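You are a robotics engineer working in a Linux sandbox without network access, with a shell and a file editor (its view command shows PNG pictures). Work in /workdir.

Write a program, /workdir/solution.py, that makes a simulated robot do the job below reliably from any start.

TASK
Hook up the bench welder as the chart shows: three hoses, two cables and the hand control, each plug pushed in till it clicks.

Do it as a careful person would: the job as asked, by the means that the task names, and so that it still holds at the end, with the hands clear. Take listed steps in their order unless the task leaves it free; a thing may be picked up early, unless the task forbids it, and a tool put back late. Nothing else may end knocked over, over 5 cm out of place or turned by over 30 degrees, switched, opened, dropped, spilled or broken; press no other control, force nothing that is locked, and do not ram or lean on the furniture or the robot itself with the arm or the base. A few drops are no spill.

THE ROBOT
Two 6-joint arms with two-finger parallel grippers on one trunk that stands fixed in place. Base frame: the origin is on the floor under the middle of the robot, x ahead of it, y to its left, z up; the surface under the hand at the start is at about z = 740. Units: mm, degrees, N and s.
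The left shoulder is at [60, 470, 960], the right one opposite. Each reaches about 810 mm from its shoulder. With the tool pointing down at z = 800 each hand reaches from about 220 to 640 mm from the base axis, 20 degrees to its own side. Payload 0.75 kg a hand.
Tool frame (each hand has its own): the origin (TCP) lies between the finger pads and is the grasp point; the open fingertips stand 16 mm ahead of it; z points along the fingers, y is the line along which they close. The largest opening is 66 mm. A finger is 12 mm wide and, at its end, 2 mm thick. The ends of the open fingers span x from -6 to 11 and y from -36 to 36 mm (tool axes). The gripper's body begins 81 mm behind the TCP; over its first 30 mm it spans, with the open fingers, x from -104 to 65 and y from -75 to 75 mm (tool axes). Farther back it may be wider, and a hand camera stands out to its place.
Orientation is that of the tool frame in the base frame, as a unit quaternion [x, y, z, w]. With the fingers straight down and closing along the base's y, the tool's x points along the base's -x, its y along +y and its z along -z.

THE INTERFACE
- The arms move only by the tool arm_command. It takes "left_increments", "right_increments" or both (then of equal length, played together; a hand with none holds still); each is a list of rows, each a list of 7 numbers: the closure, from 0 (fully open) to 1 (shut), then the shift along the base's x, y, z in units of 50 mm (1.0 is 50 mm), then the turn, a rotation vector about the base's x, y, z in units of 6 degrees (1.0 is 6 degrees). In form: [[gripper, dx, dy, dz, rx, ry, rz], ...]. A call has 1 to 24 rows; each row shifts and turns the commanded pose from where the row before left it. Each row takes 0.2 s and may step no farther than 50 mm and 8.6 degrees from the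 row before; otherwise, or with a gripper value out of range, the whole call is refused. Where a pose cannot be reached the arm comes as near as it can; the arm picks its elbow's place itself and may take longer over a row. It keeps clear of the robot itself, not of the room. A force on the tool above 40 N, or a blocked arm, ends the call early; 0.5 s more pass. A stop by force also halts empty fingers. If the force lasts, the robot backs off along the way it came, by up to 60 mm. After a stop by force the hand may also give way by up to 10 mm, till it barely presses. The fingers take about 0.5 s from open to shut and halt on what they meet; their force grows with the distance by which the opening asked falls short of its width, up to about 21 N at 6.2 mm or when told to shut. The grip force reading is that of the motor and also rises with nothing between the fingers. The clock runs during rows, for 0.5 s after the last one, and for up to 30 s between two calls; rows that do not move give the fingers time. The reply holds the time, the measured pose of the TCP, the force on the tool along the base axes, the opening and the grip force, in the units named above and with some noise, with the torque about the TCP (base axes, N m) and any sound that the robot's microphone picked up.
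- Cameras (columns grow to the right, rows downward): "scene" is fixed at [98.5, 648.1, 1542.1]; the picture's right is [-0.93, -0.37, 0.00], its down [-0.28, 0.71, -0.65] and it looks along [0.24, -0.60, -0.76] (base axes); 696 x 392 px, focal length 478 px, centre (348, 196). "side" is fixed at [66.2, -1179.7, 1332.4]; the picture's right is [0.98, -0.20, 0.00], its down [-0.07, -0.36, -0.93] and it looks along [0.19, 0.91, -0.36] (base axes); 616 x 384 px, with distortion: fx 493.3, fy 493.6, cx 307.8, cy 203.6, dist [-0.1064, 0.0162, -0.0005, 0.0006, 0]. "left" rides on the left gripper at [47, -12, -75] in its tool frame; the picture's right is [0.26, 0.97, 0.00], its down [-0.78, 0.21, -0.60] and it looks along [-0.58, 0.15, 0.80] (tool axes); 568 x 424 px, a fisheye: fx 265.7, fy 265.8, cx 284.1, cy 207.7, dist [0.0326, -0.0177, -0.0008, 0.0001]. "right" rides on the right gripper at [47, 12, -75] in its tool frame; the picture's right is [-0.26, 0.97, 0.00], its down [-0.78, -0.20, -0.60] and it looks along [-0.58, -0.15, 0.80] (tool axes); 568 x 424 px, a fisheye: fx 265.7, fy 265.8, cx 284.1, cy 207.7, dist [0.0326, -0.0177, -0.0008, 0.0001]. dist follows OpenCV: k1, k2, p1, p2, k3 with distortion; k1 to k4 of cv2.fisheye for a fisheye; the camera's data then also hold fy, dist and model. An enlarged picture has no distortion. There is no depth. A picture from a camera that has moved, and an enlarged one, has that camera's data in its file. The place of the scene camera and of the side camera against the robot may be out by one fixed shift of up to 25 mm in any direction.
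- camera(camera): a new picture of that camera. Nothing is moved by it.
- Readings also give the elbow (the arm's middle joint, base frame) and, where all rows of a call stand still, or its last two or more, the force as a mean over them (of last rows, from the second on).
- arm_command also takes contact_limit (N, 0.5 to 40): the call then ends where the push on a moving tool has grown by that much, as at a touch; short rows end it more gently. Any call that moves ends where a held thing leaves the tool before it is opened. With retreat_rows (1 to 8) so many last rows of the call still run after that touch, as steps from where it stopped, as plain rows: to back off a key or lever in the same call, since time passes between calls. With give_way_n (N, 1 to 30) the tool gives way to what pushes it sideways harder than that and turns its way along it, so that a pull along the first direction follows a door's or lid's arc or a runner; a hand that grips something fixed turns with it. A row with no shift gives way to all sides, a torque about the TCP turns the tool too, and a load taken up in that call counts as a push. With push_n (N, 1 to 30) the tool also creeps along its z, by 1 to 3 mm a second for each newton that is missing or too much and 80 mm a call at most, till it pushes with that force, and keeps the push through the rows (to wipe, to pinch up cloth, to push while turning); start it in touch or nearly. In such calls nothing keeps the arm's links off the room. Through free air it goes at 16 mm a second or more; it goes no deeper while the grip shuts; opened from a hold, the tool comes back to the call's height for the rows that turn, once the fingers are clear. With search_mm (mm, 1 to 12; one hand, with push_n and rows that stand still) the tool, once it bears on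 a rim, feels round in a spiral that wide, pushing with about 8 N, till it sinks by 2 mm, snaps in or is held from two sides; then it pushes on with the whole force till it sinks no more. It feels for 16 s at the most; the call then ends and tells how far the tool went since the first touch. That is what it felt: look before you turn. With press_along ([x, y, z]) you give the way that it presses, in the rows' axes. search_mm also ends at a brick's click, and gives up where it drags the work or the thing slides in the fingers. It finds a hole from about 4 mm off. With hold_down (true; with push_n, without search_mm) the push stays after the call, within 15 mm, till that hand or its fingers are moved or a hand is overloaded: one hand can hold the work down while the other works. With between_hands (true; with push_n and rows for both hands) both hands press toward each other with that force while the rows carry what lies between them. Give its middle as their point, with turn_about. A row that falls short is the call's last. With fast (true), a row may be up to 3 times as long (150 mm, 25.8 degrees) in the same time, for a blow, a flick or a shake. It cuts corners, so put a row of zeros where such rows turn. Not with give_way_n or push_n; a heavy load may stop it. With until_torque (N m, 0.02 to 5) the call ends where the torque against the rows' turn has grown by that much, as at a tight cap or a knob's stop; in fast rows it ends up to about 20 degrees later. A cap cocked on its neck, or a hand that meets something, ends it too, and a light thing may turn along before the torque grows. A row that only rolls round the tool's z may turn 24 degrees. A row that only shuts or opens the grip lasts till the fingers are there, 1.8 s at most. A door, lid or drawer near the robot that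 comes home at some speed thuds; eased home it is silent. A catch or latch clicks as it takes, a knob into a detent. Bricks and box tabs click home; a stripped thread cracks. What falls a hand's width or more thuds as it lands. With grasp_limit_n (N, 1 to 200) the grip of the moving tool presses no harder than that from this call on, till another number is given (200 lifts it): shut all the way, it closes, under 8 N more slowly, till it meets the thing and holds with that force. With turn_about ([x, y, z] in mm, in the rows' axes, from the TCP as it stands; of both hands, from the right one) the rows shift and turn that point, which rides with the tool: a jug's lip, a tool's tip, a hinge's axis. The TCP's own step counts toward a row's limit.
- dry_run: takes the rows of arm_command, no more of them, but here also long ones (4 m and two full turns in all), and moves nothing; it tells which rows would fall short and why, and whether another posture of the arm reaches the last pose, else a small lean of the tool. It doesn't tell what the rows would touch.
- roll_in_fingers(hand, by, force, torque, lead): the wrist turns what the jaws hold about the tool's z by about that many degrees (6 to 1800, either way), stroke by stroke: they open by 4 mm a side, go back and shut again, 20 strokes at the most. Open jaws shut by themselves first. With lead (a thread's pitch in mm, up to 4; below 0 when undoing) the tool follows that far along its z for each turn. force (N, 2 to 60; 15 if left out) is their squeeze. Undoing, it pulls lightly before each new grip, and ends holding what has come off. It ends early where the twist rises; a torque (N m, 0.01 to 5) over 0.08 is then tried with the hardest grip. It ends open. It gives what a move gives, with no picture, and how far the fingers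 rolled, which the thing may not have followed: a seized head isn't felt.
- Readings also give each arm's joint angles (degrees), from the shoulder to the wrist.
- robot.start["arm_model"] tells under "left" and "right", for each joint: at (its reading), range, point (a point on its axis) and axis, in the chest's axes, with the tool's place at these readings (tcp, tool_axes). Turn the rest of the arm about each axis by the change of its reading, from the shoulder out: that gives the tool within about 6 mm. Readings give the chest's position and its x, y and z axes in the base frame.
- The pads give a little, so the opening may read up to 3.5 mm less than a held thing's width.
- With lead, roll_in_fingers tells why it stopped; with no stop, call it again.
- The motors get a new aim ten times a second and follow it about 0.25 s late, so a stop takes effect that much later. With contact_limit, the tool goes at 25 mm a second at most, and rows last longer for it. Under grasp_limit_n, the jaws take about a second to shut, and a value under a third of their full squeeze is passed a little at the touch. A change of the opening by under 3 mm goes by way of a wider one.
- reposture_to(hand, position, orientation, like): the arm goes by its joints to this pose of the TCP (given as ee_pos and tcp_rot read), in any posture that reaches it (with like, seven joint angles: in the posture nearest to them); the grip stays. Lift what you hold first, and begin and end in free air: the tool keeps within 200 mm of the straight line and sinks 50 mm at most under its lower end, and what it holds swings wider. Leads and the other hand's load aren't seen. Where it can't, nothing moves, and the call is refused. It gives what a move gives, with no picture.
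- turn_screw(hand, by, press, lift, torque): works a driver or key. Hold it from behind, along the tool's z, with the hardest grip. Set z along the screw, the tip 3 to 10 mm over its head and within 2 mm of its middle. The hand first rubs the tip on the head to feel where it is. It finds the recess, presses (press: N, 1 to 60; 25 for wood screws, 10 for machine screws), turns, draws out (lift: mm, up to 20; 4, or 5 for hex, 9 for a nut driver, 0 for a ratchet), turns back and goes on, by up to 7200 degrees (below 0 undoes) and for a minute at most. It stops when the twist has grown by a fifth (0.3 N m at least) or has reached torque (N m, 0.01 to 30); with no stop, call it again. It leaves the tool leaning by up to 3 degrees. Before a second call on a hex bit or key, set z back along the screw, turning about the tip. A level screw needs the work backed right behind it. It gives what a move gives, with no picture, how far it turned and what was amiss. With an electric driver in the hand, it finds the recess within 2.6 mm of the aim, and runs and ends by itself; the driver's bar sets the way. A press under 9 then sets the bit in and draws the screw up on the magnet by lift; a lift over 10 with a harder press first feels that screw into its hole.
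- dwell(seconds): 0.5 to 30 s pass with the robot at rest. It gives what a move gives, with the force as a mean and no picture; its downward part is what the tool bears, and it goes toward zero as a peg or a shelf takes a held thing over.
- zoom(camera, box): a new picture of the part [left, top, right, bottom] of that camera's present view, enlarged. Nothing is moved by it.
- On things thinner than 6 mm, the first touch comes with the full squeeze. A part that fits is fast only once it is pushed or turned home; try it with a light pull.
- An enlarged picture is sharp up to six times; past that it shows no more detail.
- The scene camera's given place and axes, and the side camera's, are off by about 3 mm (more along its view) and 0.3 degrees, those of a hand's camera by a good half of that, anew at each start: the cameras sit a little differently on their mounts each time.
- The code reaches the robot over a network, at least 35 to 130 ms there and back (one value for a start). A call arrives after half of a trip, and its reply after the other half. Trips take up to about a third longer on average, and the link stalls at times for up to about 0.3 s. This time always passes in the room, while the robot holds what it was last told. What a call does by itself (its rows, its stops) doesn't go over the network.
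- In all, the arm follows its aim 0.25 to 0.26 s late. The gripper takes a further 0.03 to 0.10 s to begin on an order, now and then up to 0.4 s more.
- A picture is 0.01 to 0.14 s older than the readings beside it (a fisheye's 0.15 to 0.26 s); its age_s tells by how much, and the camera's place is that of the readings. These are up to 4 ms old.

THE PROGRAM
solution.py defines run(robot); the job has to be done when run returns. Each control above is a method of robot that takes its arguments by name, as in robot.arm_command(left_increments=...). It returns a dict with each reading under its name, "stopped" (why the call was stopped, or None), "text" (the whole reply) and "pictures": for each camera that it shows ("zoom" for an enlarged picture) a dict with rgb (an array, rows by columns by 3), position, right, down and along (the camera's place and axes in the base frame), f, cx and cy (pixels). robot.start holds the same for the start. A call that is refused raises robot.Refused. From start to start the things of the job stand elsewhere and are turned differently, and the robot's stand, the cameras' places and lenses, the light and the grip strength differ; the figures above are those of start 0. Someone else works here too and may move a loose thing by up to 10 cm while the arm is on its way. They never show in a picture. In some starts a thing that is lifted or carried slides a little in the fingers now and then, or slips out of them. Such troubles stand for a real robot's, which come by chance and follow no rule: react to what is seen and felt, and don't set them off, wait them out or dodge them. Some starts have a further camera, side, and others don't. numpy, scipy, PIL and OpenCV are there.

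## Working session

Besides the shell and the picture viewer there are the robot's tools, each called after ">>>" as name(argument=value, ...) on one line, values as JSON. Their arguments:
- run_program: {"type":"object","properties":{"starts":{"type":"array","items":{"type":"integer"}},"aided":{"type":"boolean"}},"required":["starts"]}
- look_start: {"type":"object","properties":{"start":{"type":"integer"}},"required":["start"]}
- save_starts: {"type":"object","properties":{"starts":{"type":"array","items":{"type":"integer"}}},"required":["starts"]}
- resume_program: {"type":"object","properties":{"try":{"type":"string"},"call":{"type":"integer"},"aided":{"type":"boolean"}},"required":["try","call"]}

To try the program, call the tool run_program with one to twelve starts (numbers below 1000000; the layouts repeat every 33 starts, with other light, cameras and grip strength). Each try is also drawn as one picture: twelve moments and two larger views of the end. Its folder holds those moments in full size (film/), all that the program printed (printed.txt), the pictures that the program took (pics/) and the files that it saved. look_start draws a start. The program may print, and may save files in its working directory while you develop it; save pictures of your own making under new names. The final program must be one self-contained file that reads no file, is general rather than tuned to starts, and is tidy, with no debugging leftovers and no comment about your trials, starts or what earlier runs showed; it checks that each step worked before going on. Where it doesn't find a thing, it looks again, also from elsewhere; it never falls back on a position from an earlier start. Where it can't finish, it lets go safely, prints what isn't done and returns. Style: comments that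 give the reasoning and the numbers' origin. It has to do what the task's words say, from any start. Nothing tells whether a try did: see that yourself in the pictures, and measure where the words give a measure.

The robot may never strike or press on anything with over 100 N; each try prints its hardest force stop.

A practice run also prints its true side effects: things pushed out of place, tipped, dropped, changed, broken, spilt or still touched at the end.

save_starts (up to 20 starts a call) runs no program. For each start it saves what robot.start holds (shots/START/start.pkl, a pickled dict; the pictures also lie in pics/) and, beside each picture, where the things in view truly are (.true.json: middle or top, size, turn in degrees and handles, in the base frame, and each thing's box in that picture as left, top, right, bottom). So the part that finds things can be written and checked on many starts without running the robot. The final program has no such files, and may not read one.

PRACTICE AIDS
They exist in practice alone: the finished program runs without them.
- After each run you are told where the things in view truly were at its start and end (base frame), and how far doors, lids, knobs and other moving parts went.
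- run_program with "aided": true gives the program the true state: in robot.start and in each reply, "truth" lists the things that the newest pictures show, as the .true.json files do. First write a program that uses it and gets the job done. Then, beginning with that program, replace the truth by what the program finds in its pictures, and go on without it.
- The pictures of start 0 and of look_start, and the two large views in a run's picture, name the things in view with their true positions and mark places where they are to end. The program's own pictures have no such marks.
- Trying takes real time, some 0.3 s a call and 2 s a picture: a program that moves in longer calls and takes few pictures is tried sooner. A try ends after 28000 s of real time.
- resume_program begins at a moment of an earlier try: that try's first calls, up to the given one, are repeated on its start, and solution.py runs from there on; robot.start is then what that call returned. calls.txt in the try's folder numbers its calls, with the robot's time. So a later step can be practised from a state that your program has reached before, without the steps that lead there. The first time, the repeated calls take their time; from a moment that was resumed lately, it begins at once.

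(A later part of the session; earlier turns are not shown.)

```bash
cd /workdir && cat src/g_find.py src/h_hold.py src/x_dev.py
```

```text
# ---------------------------------------------------------------------------
# Finding plugs on the table.  A tint is (red over green, blue over green,
# brightness), in logarithms and against the table's, which takes out the light.
# ---------------------------------------------------------------------------
TINTS = {'red': (0.9, 0.15, -0.1), 'blue': (-0.46, 0.74, 0.0), 'green': (-0.68, -0.26, -0.1),
         'yellow': (0.1, -0.86, 0.15), 'black': (-0.07, 0.2, -0.55), 'grey': (-0.11, 0.23, 0.25),
         'brass': (0.11, -0.44, -0.1)}
# The plugs' sizes as close pictures give them; the body's radius is the mean one of its twelve facets.
WATER_PLUG = Shape(pin=16, pin_radius=3.5, body=32, radius=7.87, sleeve_radii=(4.8, 4.1), lead_radius=3.0)
CABLE_PLUG = Shape(pin=18, pin_radius=4.5, body=42, radius=10.82, sleeve_radii=(6.6, 4.3), lead_radius=3.5)
SHAPES = {'red': WATER_PLUG, 'blue': WATER_PLUG, 'black': CABLE_PLUG, 'yellow': CABLE_PLUG,
          'green': Shape(pin=16, pin_radius=2.75, body=30, radius=7.37, sleeve_radii=(4.5, 4.0), lead_radius=3.0),
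          'grey': Shape(pin=12, pin_radius=5.5, body=30, radius=8.85, sleeve_radii=(5.4, 3.6), lead_radius=2.5)}


def tints_of(view):
    red, green, blue = np.moveaxis(np.log(view.smooth + 14.0), -1, 0)
    tints = np.dstack([red - green, blue - green, (red + green + blue) / 3])
    tints[..., :2] -= np.median(tints[:len(tints) // 2, :, :2], (0, 1))     # the upper half is mostly table
    bare = np.float32(np.linalg.norm(tints[..., :2], axis=-1) < 0.08) + 1e-4
    # The hand shades the table unevenly, so brightness is taken against the bare table close by.
    tints[..., 2] -= cv2.GaussianBlur(bare * tints[..., 2], (0, 0), 25) / cv2.GaussianBlur(bare, (0, 0), 25)
    return tints


def likeness(view, colour):
    """How like a colour each pixel is, from 0 to 1."""
    if view.tints is None:
        view.tints = tints_of(view)
    tint = np.array(TINTS[colour])
    width = 0.02 + 0.36 * np.linalg.norm(tint[:2])
    widths = (width, width, 0.35 if colour in ('black', 'grey') else 0.7)
    return np.float32(np.exp(-0.5 * (((view.tints - tint) / widths) ** 2).sum(-1))) * (view.covered == 0)


def patches_of(view, colour, height, step):
    """The points of a level grid at which a picture shows a colour."""
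    grid = np.mgrid[-350:350:step, -350:350:step].reshape(2, -1).T + view.place[:2]
    points = np.c_[grid, np.full(len(grid), height)]
    pixels = view.project(points)
    return points[view.shows(pixels, 8) & (sample(likeness(view, colour), pixels) > 0.4)]


def find_plugs(view, colour, allowed, dip=0.0):
    """The poses (front, axis) and scores of the plugs of a colour that lie where allowed(points) holds.

    With a dip (degrees) they stand on their pin's tip, as when another lead holds theirs up."""
    shape = SHAPES[colour]
    body, pin, sleeve = (likeness(view, c) for c in (colour, 'grey' if colour == 'grey' else 'brass', 'black'))
    half = shape.body / 2
    middles = patches_of(view, colour, shape.resting_height(rot_y(dip)[:, 0]), 2.5)
    middles = middles[allowed(middles)][:, None]
    if not len(middles):
        return []
    axes, scores = [(rot_z(yaw) @ rot_y(dip))[:, 0] for yaw in np.arange(-180, 180, 7.5)], []
    for axis in axes:
        ray = unit(middles - view.place)
        across = unit(np.cross(axis, ray))
        # The body's ends hide so much of the pin or the sleeve beyond them.
        lean = ray @ axis / np.linalg.norm(np.cross(axis, ray), axis=-1)

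        def mean(image, alongs, sides, shift=0.0):
            s, t = (a.reshape(-1, 1) for a in np.meshgrid(alongs, sides))
            points = middles + (s + np.reshape(shift, (-1, 1, 1))) * axis + t * across
            return sample(image, view.project(points)).mean(1)

        # The colour on the body and not beside it; the pin ahead, narrower than the body; the sleeve behind.
        hidden = np.clip(shape.radius * lean, 0, shape.pin - 1)
        scores.append(mean(body, np.linspace(-0.6, 0.9, 5) * half, np.array([-0.65, 0.65]) * shape.radius)
                      - mean(body, np.linspace(-0.8, 0.8, 4) * half, np.array([-1.4, 1.4]) * shape.radius)
                      + 0.4 * mean(pin, half + shape.pin * np.array([0.4, 0.6]), [0], 0.5 * hidden)
                      - 0.4 * mean(body, [half + 3], np.array([-0.9, 0.9]) * shape.radius, 0.5 * hidden)
                      + 0.3 * mean(sleeve, [-half - 3, -half - 6], [-2, 2]))
    scores, found = np.array(scores), []
    while scores.max() > (0.62 if dip else 0.75):       # a dipping plug hides its pin, and so scores less
        k, i = np.unravel_index(scores.argmax(), scores.shape)
        found.append((middles[i, 0] + half * axes[k], axes[k], scores[k, i]))
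        scores[:, np.linalg.norm(middles - middles[i], axis=-1)[:, 0] < shape.body] = 0
    return found


def plugs_in(view, colour, allowed, dips=(0, 13, 26)):
    """The plugs that a picture shows by both their colours and their outline: (front, axis, merit).

    The merit is positive where the two together leave no doubt."""
    shape, finds = SHAPES[colour], []
    for dip in dips:
        for front, axis, score in find_plugs(view, colour, allowed, dip)[:4]:
            if any(merit > 0.15 and np.linalg.norm(known - front) < shape.body for known, _, merit in finds):
                continue
            needed = max(0.4, 1.5 - score) + (0.12 if dip else 0)
            front, axis, support = fit_lying(view, shape, front, axis, min(needed, 0.6))
            # Any blot may pass for a plug seen end on.  So a doubtful one must show its lead, 12 degrees aslant.
            aslant = np.linalg.norm(np.cross(axis, unit(front - view.place))) > 0.21
            pixels = view.project(front - np.outer([0, shape.tail + 5, shape.tail + 10, shape.tail + 15], axis))
            has_lead = view.shows(pixels).all() and sample(likeness(view, colour), pixels[1:]).mean() > 0.35
            dev_plug(view, shape, front, axis, support)  #DEV
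            trace('   plug', colour, dip, front, yaw_of(axis), np.degrees(axis[2]), 'score', score, 'support', support, 'merit %.2f' % (support - needed), 'lead' * int(has_lead), 'aslant' * int(aslant))  #DEV
            if (support > needed and not dip) or (support > 0.45 and aslant and has_lead):
                finds.append((front, axis, support - needed))
    return distinct(finds, shape)


def distinct(finds, shape):
    """The best find of each plug, by merit."""
    kept = []
    for find in sorted(finds, key=lambda find: -find[2]):
        if all(np.linalg.norm(find[0] - known[0]) > shape.body + 5 for known in kept):
            kept.append(find)
    return kept


def crossings(view, top, under):
    """The points of the table where a lead of one colour lies over a lead of another:
    there the upper colour shows, and the lower one on both sides of it."""
    points = patches_of(view, top, TABLE + 7, 1.5)
    if not len(points):
        return points
    # The leads are 7 mm thick at most, so 8 to 14 mm to either side lies beyond the upper one.
    steps = np.array([[reach * heading(yaw) for reach in (8, 11, 14)] for yaw in range(0, 180, 10)])
    lower = likeness(view, under)
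    sides = [sample(lower, view.project(points[:, None, None] + side * steps)).mean(-1) for side in (1, -1)]
    return points[np.minimum(*sides).max(1) > 0.45]


def on_lead(points, front, axis):
    """Whether more than a few stray points lie in a cone round the first 180 mm of a plug's lead."""
    back, aside, _ = ((front - points) @ plug_axes(axis)).T
    return np.sum((back < 180) & (np.abs(aside) < 8 + 0.3 * back)) > 4


def clutter(views, own, points):
    """How likely it is that a lead of another colour than own lies at each point; a little where no picture tells."""
    found = np.full(points.shape[:-1], -1.0)
    for view in views:
        others, pixels = np.max([likeness(view, c) for c in SHAPES if c != own], 0), view.project(points)
        found = np.maximum(found, np.where(view.shows(pixels), sample(others, pixels) > 0.4, -1))
    return np.where(found < 0, 0.015, found)


# ---------------------------------------------------------------------------
# A plug in the hand, and bringing it home.
# ---------------------------------------------------------------------------
# The fingers lean 42 degrees: with less the gripper's body meets a tall panel, with more the camera meets the table.
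PITCH = 42.0
LEVEL = tool_axes(0, PITCH)
FINGER_DROP = 20.0        # the fingertips' lowest corner under the TCP at that lean
FINGER_REACH = 15.5       # and their foremost corner ahead of it
ENTERED = 4.3             # a pin that is caught on the hole's edge reads up to 3.3 mm deep


def box_round(middle, half):
    """Points round a box, for a picture to take in."""
    return middle + np.array([(i, j, k) for i in (-1, 0, 1) for j in (-1, 0, 1) for k in (-1, 1)]) * half


class Hold:
    """A plug in the fingers.  Its pose is counted in the hand's level frame: the TCP, with the axes
    that are the base's when the tool has the axes LEVEL."""

    def __init__(self, arm, shape, front, axis):
        self.arm, self.shape = arm, shape
        origin, axes = self.frame()
        # Shutting the fingers centres the plug between them and lines it up with them.
        self.front, self.axis = (front - origin) @ axes * [1, 0, 1], unit(axis @ axes * [1, 0, 1])

    def frame(self):
        p, r = self.arm.pose()
        return p, r @ LEVEL.T

    @property
    def tip(self):
        """The pin's tip in the tool's axes."""
        return (self.front + self.shape.pin * self.axis) @ LEVEL

    def feel(self, by_lead=False):
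        """Checks by the opening that the plug's body, or else its lead or sleeve, is between the fingers."""
        width = 2 * self.shape.radius - 1.0       # the pads give by about 1 mm
        if not (1.5 if by_lead else width - 2) < self.arm.opening < width + 2:
            raise Setback('the fingers do not hold the plug')

    def axes_for(self, socket, roll):
        """The tool's axes that point the plug into a socket."""
        return plug_axes(socket.inward) @ rot_x(roll) @ plug_axes(self.axis).T @ LEVEL

    def measure(self, ring, spread):
        """Fits the plug's pose to a new picture, which is returned with the plug and the fingers masked."""
        self.feel()
        origin, axes = self.frame()
        body = origin + axes @ (self.front - 0.7 * self.shape.body * self.axis)
        view = self.arm.picture(np.vstack([box_round(body, [4, 19, 19]), box_round(ring, [1, 20, 22])]), masked=1)
        # The second, wider search is for a plug that has slid or tipped in the fingers.
        near, far = (fit_plug(view.within(origin, axes), self.shape, self.front, self.axis, doubt)
                     for doubt in (spread, [6, 1, 4, 1, 10]))
        trace('   fits', near[0], near[1] * 57.3, near[2], far[0], far[1] * 57.3, far[2])  #DEV
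        self.front, self.axis, support = far if far[2] > near[2] + 0.06 else near
        dev_plug(view.within(origin, axes), self.shape, self.front, self.axis, support)  #DEV
        # Tipped up by over 9 degrees, or held too near its front, it would bring the hand against the panel.
        # Tipped down by over 22, it would bring the camera level with its lead.
        if support < 0.42 or not -0.38 < self.axis[2] < 0.16 or self.front[0] < FINGER_REACH + 1:
            raise Setback('the plug lies badly in the fingers')
        rims = [(s, *(r * c)) for s, r in self.shape.profile[:6] for c in circle(16)]
        view.cover(origin + (self.front + rims @ plug_axes(self.axis).T) @ axes.T)
        view.cover(self.arm.fingers()[1])
        return view


class Entry:
    """The way of a held plug into its socket.  Places are those of the pin's tip, counted from the
    middle of the hole: inward, sideways and up."""

    def __init__(self, hold, socket, roll):
        self.hold, self.arm, self.socket, self.roll = hold, hold.arm, socket, roll
        self.hole, self.axes = socket.place, plug_axes(socket.inward)
        self.snaps = self.arm.heard('snap')

    def clicked(self):
        return self.arm.heard('snap') > self.snaps

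    def joints(self, *place):
        axes = self.hold.axes_for(self.socket, self.roll)
        return self.arm.joints_for(self.hole + self.axes @ place, axes, self.hold.tip)

    def tip(self):
        return (self.arm.where(self.hold.tip) - self.hole) @ self.axes

    def press(self, place, force, wiggle=0.0):
        """Pushes with a force; a wiggle of so many N goes once round it to free a pin that has caught."""
        round_it = [force + wiggle * np.r_[0, c] for c in circle(12)] if wiggle else []
        self.arm.press(self.joints(*place), self.hold.tip, [self.axes @ f for f in [force, *round_it, force]])
        self.hold.feel()

    def sight(self, plug_doubt, ring_doubt):
        """Measures the plug and the ring in one picture, so that the camera's own errors cancel."""
        view = self.hold.measure(self.hole, plug_doubt)
        hole, rim = fit_ring(view, self.hole, self.socket.inward, ring_doubt)
        dev_ring(view, hole, self.socket.inward, rim)  #DEV
        trace('   ring', (hole - self.socket.place) @ self.axes, rim, 'tip', self.tip())  #DEV
        if rim > 0.12:
            self.hole = hole
        return rim > 0.12

    def enter(self):
        """Sets the pin into the hole, which takes it from 1.5 mm off."""
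        arm = self.arm
        for tried, off in enumerate([(0, 0), (0, 0), (0, 0.8), (0, -0.8), (0.8, 0), (-0.8, 0)]):
            # From 20 mm out all joints go on one way, which takes up their play and tells their lag.
            arm.follow([self.joints(-20, 0, 0)], free=not tried)
            arm.follow([self.joints(-11, 0, 0)], still=2)
            self.sight([0.7, 0.4, 0.7, 0.7, 1.5], [0.5, 1, 1])
            for depth in (-7, -3.5):
                arm.follow([self.joints(depth, *off)])
            near = self.tip()  #DEV
            for force, wiggle in ((4, 0), (5, 3)):
                self.press((4, *off), np.array([force, 0, 0]), wiggle)
                trace('enter', tried, wiggle, near, self.tip(), arm.force @ self.axes)  #DEV
                if self.tip()[0] > ENTERED:
                    return
                if self.tip()[0] < 1.5:           # flat on the ring: more force would only tip the plug
                    break
        raise Setback('the pin does not find the hole')

    def push(self):
        """Pushes ever harder till the latch clicks.  It takes some 12 N; the fingers slide at about 25."""
        sideways = np.zeros(2)
        for force in (4, 9, 14, 18, 21, 24):
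            depth, *off = self.tip()
            # 3 N against each mm that the hand strays beyond the pin's play.
            sideways -= 3.0 * (off - np.clip(off, -0.8, 0.8))
            try:
                self.press((min(depth + 3, self.hold.shape.pin), 0, 0), np.r_[force, sideways], 4.0 * (force > 20))
            except Setback:
                if not self.clicked():        # after the click, a stop only means that the plug is home
                    raise
            trace('push', force, sideways, self.tip() - [self.hold.shape.pin, 0, 0], self.arm.force @ self.axes)  #DEV
            if self.clicked():
                return
        raise Setback('the plug did not click')


import pickle, traceback, time
np.set_printoptions(precision=2, suppress=True, linewidth=250)
_D = dict(n=0, pics=[], im=None, calls=[], truth=None)


def _fmt(x):
    if isinstance(x, (float, np.floating)): return '%.2f' % x
    if isinstance(x, (list, tuple)): return '(' + ' '.join(_fmt(v) for v in x) + ')'
    return str(x)


def trace(*a):
    with open('trace.txt', 'a') as f: f.write('c%d p%d ' % (_D['n'], len(_D['pics']) - 1) + ' '.join(_fmt(x) for x in a) + '\n')


def _dots(px, col):
    im = _D['im']
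    for p in px.reshape(-1, 2):
        if np.abs(p).max() < 5000: cv2.circle(im, (int(p[0] * 8), int(p[1] * 8)), 7, col, -1, cv2.LINE_AA, 3)
    cv2.imwrite('d%03d.jpg' % (len(_D['pics']) - 1), im)


def dev_picture(arm, view):
    _D['pics'].append(dict(n=_D['n'], hand=arm.hand, q=arm.q.copy(), opening=arm.opening, offset=arm.offset.copy(), mount=arm.mount,
                           mount_error=arm.mount_error.copy(), truth=_D['truth'], fits=[], covered=cv2.imencode('.png', view.covered)[1],
                           pic=dict(png=cv2.imencode('.png', view.rgb.astype(np.uint8))[1], f=view.f, cx=view.centre[0] + .5, cy=view.centre[1] + .5)))
    _D['im'] = np.ascontiguousarray((255 * (view.rgb[..., ::-1] / 255) ** 0.75).astype(np.uint8))
    _dots(np.zeros((0, 2)), 0)


def dev_plug(view, shape, front, axis, support):
    A = plug_axes(axis); px = view.project(front + shape.outline((view.place - front) @ A)[0] @ A.T)
    _D['pics'][-1]['fits'].append(('plug', [k for k, v in SHAPES.items() if v is shape][0], view.place, view.axes, front, axis, support))
    cv2.putText(_D['im'], 'plug %.2f' % support, (400, 25), 0, 0.8, (0, 255, 255), 2)
    _dots(px[view.shows(px)], (255, 255, 0))


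def dev_ring(view, middle, inward, rim):
    px = view.project(middle + RING * circle(90) @ np.array([np.cross(UP, inward), UP]))
    _D['pics'][-1]['fits'].append(('ring', view.place, view.axes, middle, inward, rim))
    cv2.putText(_D['im'], 'ring %.2f' % rim, (400, 55), 0, 0.8, (0, 255, 255), 2)
    _dots(np.vstack([px[view.shows(px)], view.project(middle)]), (255, 0, 255))


class _Spy:
    def __init__(self, robot): self._r = robot; self.start = robot.start; self.Refused = robot.Refused

    def __getattr__(self, name):
        def call(**k):
            r = getattr(self._r, name)(**k); _D['n'] += 1
            if r.get('truth'): _D['truth'] = r['truth']
            _D['calls'].append((name, k, {a: b for a, b in r.items() if a not in ('pictures', 'text')}))
            if r.get('heard') or r.get('stopped'): trace('   EVENT', r.get('heard'), r.get('stopped'))
            return r
        return call


_run = run


def run(robot):
    try:
        _run(_Spy(robot))
    except Exception:
        trace(traceback.format_exc()); print('CRASH', traceback.format_exc()[-300:])
    finally:
        pickle.dump((_D['pics'], _D['calls']), open('log.pkl', 'wb'))
```

```bash
cd /workdir && sed -n 1,250p src/i_job.py
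```

```text
# ---------------------------------------------------------------------------
# The job.
# ---------------------------------------------------------------------------
# The chart, in the task's order: hoses, cables, hand control.  Each lead's left socket comes first.
# Blue goes before red, whose loop passes round it.
CHART = [
    ('blue', [('water cooler', 'SUPPLY'), ('torch block', 'COLD')]),
    ('red', [('water cooler', 'RETURN'), ('torch block', 'HOT')]),
    ('green', [('torch block', 'GAS'), ('welder', 'GAS')]),
    ('black', [('torch block', 'POWER'), ('welder', 'MINUS')]),
    ('yellow', [('welder', 'PLUS'), ('earth block', 'WORK')]),
    ('grey', [('welder', 'REMOTE')]),
]
# The short leads, whose loops stand out stiffly once both plugs are in, and the long lead beside each.
NEIGHBOUR = {'blue': 'red', 'green': 'black', 'yellow': 'grey'}
CRUISE = 850.0            # at this height of the TCP the fingers pass over plugs that are in
WIDE_OPEN = 56.0
MIRROR = {hand: np.array([1.0, -SENSE[hand], 1.0]) for hand in HANDS}
# Views of the panels: the TCP's place and the tool's yaw and roll for the left hand, mirrored for the right.
# They lean and turn by turns, which tells the joints' offsets apart.
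SURVEY = [(340, 470, 875, 0, 0), (340, 400, 885, -18, 8), (340, 270, 880, 12, -8),
          (340, 170, 890, -15, 8), (340, 70, 870, 8, 0), (340, 30, 885, -22, -8)]


def strain(q):
    """0 for an easy posture, growing towards a joint's end, a straight wrist or a straight elbow."""
    if joint_margin(q) < 4 or not 27 < q[2] < FOLDED:
        return np.inf
    return (max(0, 15 - joint_margin(q)) + 3 * max(0, 16 + q[4]) + max(0, abs(q[3]) - 135)
            + 2 * max(0, 50 - q[2]))


def hand_outline(opening):
    """The outermost points of a hand in the tool's axes: the fingers' flanks, which move with the opening,
    and then the body's rail, bracket and camera, which do not."""
    y = opening / 2
    half = np.vstack([np.linspace((-6, y + 3, 16), (-12, y + 26, -45), 9), (-18, y + 34, -63),
                      np.linspace((-25, 45, -81), (-25, 75, -81), 4), (-104, 22, -95), (-104, 7, -95), (65, 30, -81)])
    return np.vstack([half, half * [1, -1, 1]])


def grasp_place(shape, front, axis, behind=0.0):
    """The TCP far enough back for the hand to clear the panel when the plug is home, or yet farther behind,
    and so high that the fingertips are level with the plug's underside."""
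    return front - (14 + shape.body / 4 + behind) * axis + (FINGER_DROP - shape.radius) * UP


class End:
    """One plug of a lead and the socket that it belongs in."""

    def __init__(self, colour, socket):
        self.colour, self.shape, self.socket = colour, SHAPES[colour], socket
        self.seen = None              # where it was last seen on the table
        self.clicked = self.done = False
        self.pops = 0                 # how many latches had been heard to let go when it clicked
        self.tries = 0
        self.trouble = 'a socket of this lead was not found'


class Job:
    def __init__(self, robot):
        self.robot = robot
        self.arms = {hand: Arm(robot, hand) for hand in HANDS}
        self.bench = Bench(list(self.arms.values()))
        self.busy = None              # the arm that is away from its rest
        self.carried = None           # the end that it holds, where that lay, and the pictures of the table there
        self.leads = {colour: [End(colour, self.bench.socket(*names)) for names in sockets]
                      for colour, sockets in CHART}

    def loose(self, colour):
        return [end for end in self.leads.get(colour, []) if not end.done]

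    def pops(self):
        return sum(arm.heard('pop') for arm in self.arms.values())

    # -- getting about ------------------------------------------------------
    def rest_joints(self, arm):
        return arm.joints_for(MIRROR[arm.hand] * [320, 400, 905], tool_axes(0, 56))

    def use(self, hand):
        """Sends the other arm to rest at its own side."""
        if self.busy and self.busy.hand != hand:
            self.travel(self.busy, self.rest_joints(self.busy))
        self.busy = self.arms.get(hand)
        return self.busy

    def travel(self, arm, q, speed=40.0):
        """To the readings q, over the plugs that are in and well short of the panels."""
        ends = [forward(arm.hand, joints)[0] for joints in (arm.q, q)]
        path = []
        if np.linalg.norm((ends[1] - ends[0])[:2]) > 40:          # false too where q is out of reach (nan)
            low, high = sorted(end[1] for end in ends)
            near = [s.place[0] for s in self.bench.sockets() if low - 90 < s.place[1] < high + 90]
            limit = min(near, default=np.inf) - 80
            path = [bring_tcp(arm.hand, joints, np.array([min(x, limit), y, max(z, CRUISE)]))
                    for joints, (x, y, z) in zip((arm.q, q), ends)]
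        arm.follow(path + [q], speed, still=2)

    def hover(self, arm, q, opening=WIDE_OPEN):
        """Travels to q for a picture.  Open fingers hide little; on the way they are no wider than there."""
        if arm.opening > opening + 1.5:
            arm.grip(opening)
        self.travel(arm, q)
        if arm.opening < opening - 1.5:
            arm.grip(opening)

    def gap(self, place, axes, opening):
        """How near a hand in this pose comes to a unit."""
        return self.bench.clearance(place + hand_outline(opening) @ axes.T).min()

    def cost(self, arm, place, axes, opening):
        """How awkward a pose is: for the joints, and for coming within 5 mm of a unit."""
        gap = self.gap(place, axes, opening)
        return strain(arm.joints_for(place, axes)) + (6 * max(0, 5 - gap) if gap > -1 else np.inf)

    # -- looking ------------------------------------------------------------
    def unfold(self, arm):
        """From the start, high over the table, to rest with the fingers leaning forward."""
        arm.follow([inverse(arm.hand, MIRROR[arm.hand] * [300, 400, 1050], tool_axes(0, 0), 1)], 40.0)
        arm.reposture(self.rest_joints(arm))

    def sight_panels(self, hand, place, yaw, roll):
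        """One view of the survey."""
        arm, side = self.use(hand), -SENSE[hand]
        self.travel(arm, arm.joints_for(MIRROR[hand] * place, tool_axes(side * yaw, 54, side * roll)))
        ahead = (arm.where() + 170 * heading(side * yaw)) * [1, 1, 0] + SOCKET_HEIGHT * UP
        self.bench.note(arm, arm.picture(box_round(ahead, [65, 105, 35])))

    def survey(self):
        """Each hand looks along the panels from its own side to the middle.
        While a unit is missing it looks again, shifted so that the fingers hide other sockets."""
        for arm in reversed(self.arms.values()):
            self.attempt(self.unfold, arm)
        for shift in ([0, 0, 0], [-15, 75, 0], [20, -45, -10], [20, 35, -10]):
            for hand in HANDS:
                for *place, yaw, roll in SURVEY:
                    self.attempt(self.sight_panels, hand, np.add(place, shift), yaw, roll)
            trace('bench', [(u.pose) for u in self.bench.units.values()], [(a.offset, a.mount_error) for a in self.arms.values()])  #DEV
            if all(u.pose is not None for u in self.bench.units.values()):
                break

    def on_table(self, points):
        """Which points lie on the open table: past the robot's stand and short of the units."""
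        last = max(socket.place[0] for socket in self.bench.sockets())
        return (points[:, 0] > 205) & (points[:, 0] < last + 20) & (self.bench.clearance(points) > 6)

    def under_loop(self, colour, points):
        """Which points lie under a short lead's loop, or within a finger's reach of it, once the lead is hooked up."""
        left, right = ((points - end.socket.place) @ plug_axes(end.socket.inward) for end in self.leads[colour])
        return (left[..., 1] < 28) & (right[..., 1] > -28) & (np.maximum(left[..., 0], right[..., 0]) > -125)

    def look(self, spot, yaw):
        """A picture of the table round a spot, from about 200 mm; None if no arm can take it."""
        spot = np.array([max(spot[0], 335), spot[1], TABLE])       # from farther back the robot's stand is in the way
        options = []
        for arm in self.arms.values():
            for swing in (0, -15, 15, -30, 30):
                place = (spot - 60 * heading(yaw + swing)) * [1, 1, 0] + (CRUISE + 8) * UP
                for pitch in (36, 44, 52):
                    axes = tool_axes(yaw + swing, pitch)
                    # Best from straight behind and steeply, by the hand on that side or the one already at work.
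                    cost = abs(swing) + pitch + 0.2 * SENSE[arm.hand] * spot[1] - 15 * (arm is self.busy)
                    cost += self.cost(arm, place, axes, WIDE_OPEN + 10)
                    options.append((cost, arm.hand, arm.joints_for(place, axes)))
        cost, hand, q = min(options, key=lambda option: option[0])
        if np.isinf(cost):
            return None
        arm = self.use(hand)
        self.hover(arm, q)
        return arm.picture(box_round(spot, [80, 100, 10]))

    def seek(self, end):
        """Looks for the loose plugs of the end's lead.  Returns their poses, the end's own first, and the pictures."""
        socket = end.socket
        loose = [end] + [other for other in self.loose(end.colour) if other is not end]
        yaw = yaw_of(socket.inward)
        # First where each was last seen, or before its socket; then ever farther to the sides.
        spots = [e.socket.place - 100 * e.socket.inward if e.seen is None else e.seen - 30 * socket.inward
                 for e in loose]
        spots += [socket.place + rot_z(yaw) @ [-back, aside, 0]
                  for aside in (0, 120, -120, 240, -240) for back in (200, 100)]
        finds, views = [], []
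        for spot in spots:
            view = self.look(spot, yaw + (0, 15, -15)[end.tries % 3])
            if view:
                views.append(view)
                finds = distinct(finds + plugs_in(view, end.colour, self.on_table), end.shape)
            plugs = [(front, axis) for front, axis, merit in finds[:len(loose)] if merit > 0]
            if len(plugs) == len(loose) or (plugs and len(views) > 4):
                break
        # For want of a sure one, the likeliest gets a close look.
        plugs = plugs or [find[:2] for find in finds[:1]]
        if plugs and len(loose) == 2:
            # Each plug goes to the socket on its own side, so that the lead doesn't cross itself.
            away = loose[1].socket.place - socket.place
            plugs.sort(key=lambda plug: plug[0] @ away)
            if len(plugs) == 2 or (plugs[0][0] - socket.place) @ away > away @ away / 2:
                loose[1].seen = plugs[-1][0]
                plugs = plugs if len(plugs) == 2 else []
        if not plugs:
            raise Setback('the plug was not found')
        end.seen = plugs[0][0]
        return plugs, views

    def in_the_way(self, end, plugs, views):
        """The pose of a long lead's plug that must be laid aside before a short lead is hooked up, or None.

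        A long lead that lies over the short one would be lifted along and left dangling, and a plug under the
        short one's loop could not be gripped later.  But a lead that lies underneath can't be moved yet."""
        colour = NEIGHBOUR.get(end.colour)
        for view in views if self.loose(colour) else ():
            over, under = crossings(view, colour, end.colour), crossings(view, end.colour, colour)
            for front, axis in plugs:         # a plug's own black sleeve, or a gleam on it, looks like a crossing
                back, aside, _ = ((front - over) @ plug_axes(axis)).T
                over = over[(np.abs(aside) > end.shape.radius + 5) | (back < 0) | (back > end.shape.tail + 9)]
            for front, axis, merit in plugs_in(view, colour, self.on_table, [0]):
                on_top, covered = on_lead(over, front, axis), on_lead(under, front, axis)
                trace('   neighbour', front, 'on top', on_top, 'covered', covered, 'shadow', self.under_loop(end.colour, front))  #DEV
                if merit > 0 and not covered and (on_top or self.under_loop(end.colour, front)):
                    return front, axis
        return None

    def inspect(self, end):
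        """Looks at the end's socket and notes whether it is done.  Returns the pose of a plug that is part way in."""
        socket, shape, inward = end.socket, end.shape, end.socket.inward
        place, axes = socket.place - 56 * inward + 48 * UP, tool_axes(yaw_of(inward), PITCH + 4)
        arm = min(self.arms.values(), key=lambda a: self.cost(a, place, axes, WIDE_OPEN) + 25 * (a is not self.busy))
        self.hover(self.use(arm.hand), arm.joints_for(place, axes))
        view = arm.picture(box_round(socket.place - 15 * inward, [25, 40, 30]))
        holes = [view.place + view.axes @ ring.middle for ring in find_rings(view)]
        empty = any(np.linalg.norm(hole - socket.place) < 15 for hole in holes)
        hole = fit_ring(view, socket.place, inward, [1.5, 2, 2])[0]
        fits = [fit_plug(view, shape, hole - out * inward, inward, [3, 0.7, 1, 1.5, 1 + out / 3]) for out in (0, 7)]
        front, axis, support = max(fits, key=lambda fit: fit[2])
        dev_plug(view, shape, front, axis, support)  #DEV
        # Short of its latch a plug stands out by 4 mm or more.  But seen only 25 degrees off its axis, an error of
        # 2 mm across the picture makes 5 mm along it: so the limit is wider unless a latch was heard to let go.
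        stands_out = support > 0.4 and (hole - front) @ inward > (3.5 if self.pops() > end.pops else 7.0)
        end.done = end.clicked = end.clicked and not empty and not stands_out
        trace('inspect', end.colour, socket.label, (front - hole) @ plug_axes(socket.inward), support, 'hole', hole - socket.place, 'empty', empty, 'DONE' if end.done else 'OPEN')  #DEV
        return None if end.done or empty or support < 0.4 else (front, axis)

    # -- one plug -----------------------------------------------------------
    def grasp_opening(self, end, swing):
        """Wider for a hand that comes askew.  Later tries vary it, in case a finger came down on a neighbour."""
        return 2 * end.shape.radius + (14, 8, 22)[end.tries % 3] + 0.5 * abs(swing)

    def plan_entry(self, arm, end, tip, axes_for):
```

```bash
cd /workdir && sed -n 251,470p src/i_job.py
```

```text
        """The cost and the roll about the plug's axis that is easiest on the arm."""
        tips = [end.socket.place + depth * end.socket.inward for depth in (-15, end.shape.pin - 3)]
        options = []
        for roll in range(-30, 31, 6):
            axes = axes_for(roll)
            cost = max(self.cost(arm, place - axes @ tip, axes, 2 * end.shape.radius) for place in tips)
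            options.append((cost + 0.8 * abs(roll), roll))
        return min(options)

    def plan_grasp(self, end, front, axis):
        """The hand, by how much it is turned from the plug's heading (shutting turns the plug too), and by how much
        it grips behind the usual place."""
        shape, level = end.shape, plug_axes(heading(yaw_of(axis)))
        tip = (front + shape.pin * axis - grasp_place(shape, front, axis)) @ level @ LEVEL
        # Every other try grips farther back, in case the fingers came too near the plug's front.
        # Only where the units leave no room for that is the lead gripped, 10 to 30 mm behind the sleeve.
        for behind in ((0, 3, 0, 6)[end.tries % 4], *(shape.tail + np.array([-12, -2, 8]))):
            place, options = grasp_place(shape, front, axis, behind), []
            for arm in self.arms.values():
                later = self.plan_entry(arm, end, tip, lambda roll: plug_axes(end.socket.inward) @ rot_x(roll) @ LEVEL)
                for swing in range(-32, 33, 8):
                    axes, opening = tool_axes(yaw_of(axis) + swing, PITCH), self.grasp_opening(end, swing)
                    cost = max(self.cost(arm, stop, axes, opening) for stop in (place, place + 35 * UP - 6 * axis))
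                    options.append((cost + later[0] + 2 * abs(swing) + 5 * (arm is not self.busy), arm.hand, swing))
            cost, hand, swing = min(options)
            trace('plan', cost, hand, swing, behind)  #DEV
            if np.isfinite(cost):
                return hand, swing, behind
        raise Setback('the plug lies out of reach')

    def pick(self, end):
        """Finds the end's plug and takes it, after laying aside a neighbour that is in the way."""
        plugs, views = self.seek(end)
        obstacle = self.in_the_way(end, plugs, views) if end.tries < 2 else None
        if obstacle:
            other = min(self.loose(NEIGHBOUR[end.colour]), key=lambda e: abs(e.socket.place[1] - obstacle[0][1]))
            # It goes to its own socket's side, beyond this lead's plugs.
            way = np.sign(other.socket.place[1] - end.socket.place[1])
            edge = way * max(way * (front - back * axis)[1] for front, axis in plugs for back in (0, 60))
            trace('OVER', other.colour, other.socket.label, obstacle[0], edge, way)  #DEV
            spot = np.array([obstacle[0][0] - 40, way * max(way * edge + 50, way * other.socket.place[1])])
            beside = self.look(spot, yaw_of(other.socket.inward))
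            self.take(other, *obstacle, views + [beside] if beside else views)
            self.lay_down(other.socket.inward, lambda fronts: way * (fronts[:, 1] - edge) > 32)
        hold = self.take(end, *plugs[0], views)
        # The pads must reach down past the plug's middle, or the push would tip it.
        if (hold.front - hold.front[0] * hold.axis)[2] < end.shape.radius - FINGER_DROP - 5.5:
            raise Setback('the fingers came down on something')
        return hold

    def take(self, end, front, axis, views):
        """Takes a plug from the table, after a close look from just above it."""
        shape = end.shape
        hand, swing, behind = self.plan_grasp(end, front, axis)
        arm, opening = self.use(hand), self.grasp_opening(end, swing)
        self.hover(arm, arm.joints_for(grasp_place(shape, front, axis, behind) + 35 * UP - 6 * axis,
                                       tool_axes(yaw_of(axis) + swing, PITCH)), opening)
        view = arm.picture(box_round(front - shape.body / 2 * axis, [30, 34, 8]))
        front, axis, support = fit_lying(view, shape, front, axis, 0.66)
        dev_plug(view, shape, front, axis, support)  #DEV
        trace('   close', end.colour, front, yaw_of(axis), np.degrees(axis[2]), 'support', support)  #DEV
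        # It may have been moved while the arm was on its way.  Later tries ask less: it may be partly hidden.
        if support < max(0.33, 0.5 - 0.05 * end.tries):
            raise Setback('the plug is no longer where it lay')
        end.seen = front
        place, yaw = grasp_place(shape, front, axis, behind), yaw_of(axis) + swing
        # Where another lead tips the plug, the hand leans with it as far as there is room.
        tilts = np.linspace(np.clip(0.7 * np.degrees(axis[2]), -16, 3), 0, 5)
        leans = [tool_axes(yaw, PITCH + tilt) for tilt in tilts]
        axes = next((axes for axes in leans if self.gap(place, axes, opening) > 7), leans[-1])
        for height, speed in ((18, 10.0), (6, 10.0), (-1.5, 4.0)):      # in the last step the fingertips feel the table
            arm.nudge(place + height * UP, axes, speed, free=height > 0)
            if arm.where()[2] > place[2] + max(height, 0) + shape.radius:
                raise Setback('the hand came down on something')
        trace('touch', arm.where() - place, arm.force)  #DEV
        arm.relax()
        arm.grip(0)
        hold, by_lead = Hold(arm, shape, front, axis), behind > shape.body / 2
        trace('shut', arm.where() - place, arm.force, arm.opening, hold.front)  #DEV
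        hold.feel(by_lead)
        self.carried = end, front, views
        arm.nudge(place + 25 * UP - 12 * axis, axes, free=False)
        if by_lead:
            # The lead would spring back if it were bent anew, so the plug keeps its heading.
            self.lay_down(heading(yaw), behind=behind)
            raise Setback('the plug lies too near a unit')
        return hold

    def lay_down(self, axis, allowed=lambda fronts: True, behind=0.0):
        """Lays the held plug down along a level axis, where it and the start of its lead find bare table."""
        arm, (end, home, views) = self.busy, self.carried
        shape, level, axes = end.shape, plug_axes(axis), tool_axes(yaw_of(axis), PITCH)
        shifts = np.mgrid[-90:61:15, -150:151:10, 0:1].reshape(3, -1).T
        fronts = home * [1, 1, 0] + (TABLE + shape.radius) * UP + shifts @ level.T
        patch = np.mgrid[-130:26:4, -24:25:3, 0:1].reshape(3, -1).T @ level.T
        # A lead across the patch covers 4 % of it, and so counts as much as 200 mm of way.
        costs = (5000 * clutter(views, end.colour, fronts[:, None] + patch).mean(1)
                 + np.linalg.norm(shifts, axis=1) + 0.5 * np.abs(fronts[:, 1] - end.socket.place[1]))
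        costs += 400 * sum(self.under_loop(c, fronts) for c in NEIGHBOUR if c in self.leads and c != end.colour)
        costs += 1000 * ~(allowed(fronts) & (self.bench.clearance(fronts) > 55) & (fronts[:, 0] > 340))
        front = min((fronts[k] for k in np.argsort(costs)[:60]),
                    key=lambda front: self.cost(arm, grasp_place(shape, front, axis, behind), axes, WIDE_OPEN) > 40)
        place = grasp_place(shape, front, axis, behind)
        trace('lay down', home, front, np.sort(costs)[:3])  #DEV
        self.travel(arm, arm.joints_for(place + 22 * UP, axes), 25.0)
        arm.nudge(place + 2 * UP, axes, 6.0, free=False)
        end.seen = front
        self.let_go(arm)

    def pull_out(self, end, front, axis):
        """Takes a plug that is only part way in from its socket, with a fresh grip."""
        arm, shape, inward = self.busy, end.shape, end.socket.inward
        axes, place = plug_axes(axis) @ LEVEL, grasp_place(shape, front, axis)
        arm.grip(2 * shape.radius + 14)
        for away in (25, 8, 0):
            arm.nudge(place - away * axes[:, 2], axes)
        arm.grip(0)
        hold = Hold(arm, shape, front, axis)
        hold.feel()
        self.carried = end, end.socket.place - 75 * inward, []
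        arm.nudge(place - (shape.pin + 15) * inward, axes, 5.0, free=False)
        return hold

    def let_go(self, arm):
        """Opens a little, so as to touch no neighbour, and draws back along the fingers."""
        arm.relax()
        arm.grip(arm.opening + 13)
        self.carried = None
        p, r = arm.pose()
        arm.nudge(p - 45 * r[:, 2], r, 15.0, free=False)

    def plug_in(self, end, hold):
        """Carries a held plug to its socket, pushes it home and lets go."""
        arm = hold.arm
        roll = self.plan_entry(arm, end, hold.tip, lambda roll: hold.axes_for(end.socket, roll))[1]
        entry = Entry(hold, end.socket, roll)
        # Held a little low and to the camera's side, the plug stands against the white panel and the ring shows whole.
        self.travel(arm, entry.joints(-18, 9 * SENSE[arm.hand], -10), 25.0)
        if not entry.sight([2.5, 1.5, 2.5, 1.5, 4], [3, 4, 4]):
            raise Setback('the socket does not show')
        entry.enter()
        entry.push()
        end.clicked, end.pops = True, self.pops()
        self.let_go(arm)

    def connect(self, end):
        """One try at one plug."""
        trace('=====', end.colour, end.socket.label, 'try', end.tries, end.socket.place)  #DEV
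        part_way = self.inspect(end) if end.tries else None
        if not end.done:
            self.plug_in(end, self.pull_out(end, *part_way) if part_way else self.pick(end))
            self.inspect(end)

    # -- the whole job ------------------------------------------------------
    def back_off(self, tried):
        """After a setback: lays down what is still held and gets the hand into the open.
        If the hand was held back on the way, it next goes straight down, and after that just lets go."""
        arm = self.busy
        if self.carried and not self.carried[0].clicked and arm.opening > 3 and tried < 2:
            arm.relax()
            p, r = arm.pose()
            if not tried:
                arm.nudge(p - 30 * (r @ LEVEL.T)[:, 0], r, 6.0, free=False)       # the pin comes out of its hole
                return self.lay_down(self.carried[0].socket.inward)
            arm.nudge(np.r_[p[:2], TABLE + FINGER_DROP + 3], r, 6.0, free=False)
        if arm and (self.carried or arm.where()[2] < CRUISE - 5):
            self.let_go(arm)

    def attempt(self, step, *arguments):
        """Runs a step.  If it fails, makes the hand safe and returns the reason."""
        troubles = Setback, self.robot.Refused, ValueError, cv2.error       # the last two: a fit that has no data
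        try:
            step(*arguments)
            return None
        except troubles as trouble:
            trace('SETBACK', trouble)  #DEV
            reason = str(trouble)
        for tried in range(5):
            try:
                self.back_off(tried)
                break
            except troubles as trouble:  #DEV
                trace('SETBACK in recovery', trouble)  #DEV
            except troubles:
                continue
        return reason

    def run(self):
        every_end = [end for lead in self.leads.values() for end in lead]
        self.survey()
        self.leads = {colour: lead for colour, lead in self.leads.items()
                      if all(end.socket.unit.pose is not None for end in lead)}
        ends = [end for end in every_end if end.colour in self.leads]
        # Work on one plug can clear the way for another, or loosen it.  So the two ends of a lead take turns,
        # and there are several rounds, each ending with a look at all the plugs.
        for tries in (4, 7, 10):
            for colour in self.leads:
                while any(end.tries < tries for end in self.loose(colour)):
                    end = min(self.loose(colour), key=lambda end: end.tries)
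                    end.trouble = self.attempt(self.connect, end) or 'the plug does not stay in'
                    end.tries += 1
            for end in sorted(ends, key=lambda end: end.socket.place[1]):
                self.attempt(self.inspect, end)
            if all(end.done for end in ends):
                break
        self.attempt(self.use, None)
        for end in every_end:
            if not end.done:
                print(f'Not done: the {end.colour} plug is not in {end.socket}: {end.trouble}.')
        if all(end.done for end in every_end):
            print('All eleven plugs have clicked and are still in.')


def run(robot):
    Job(robot).run()
```

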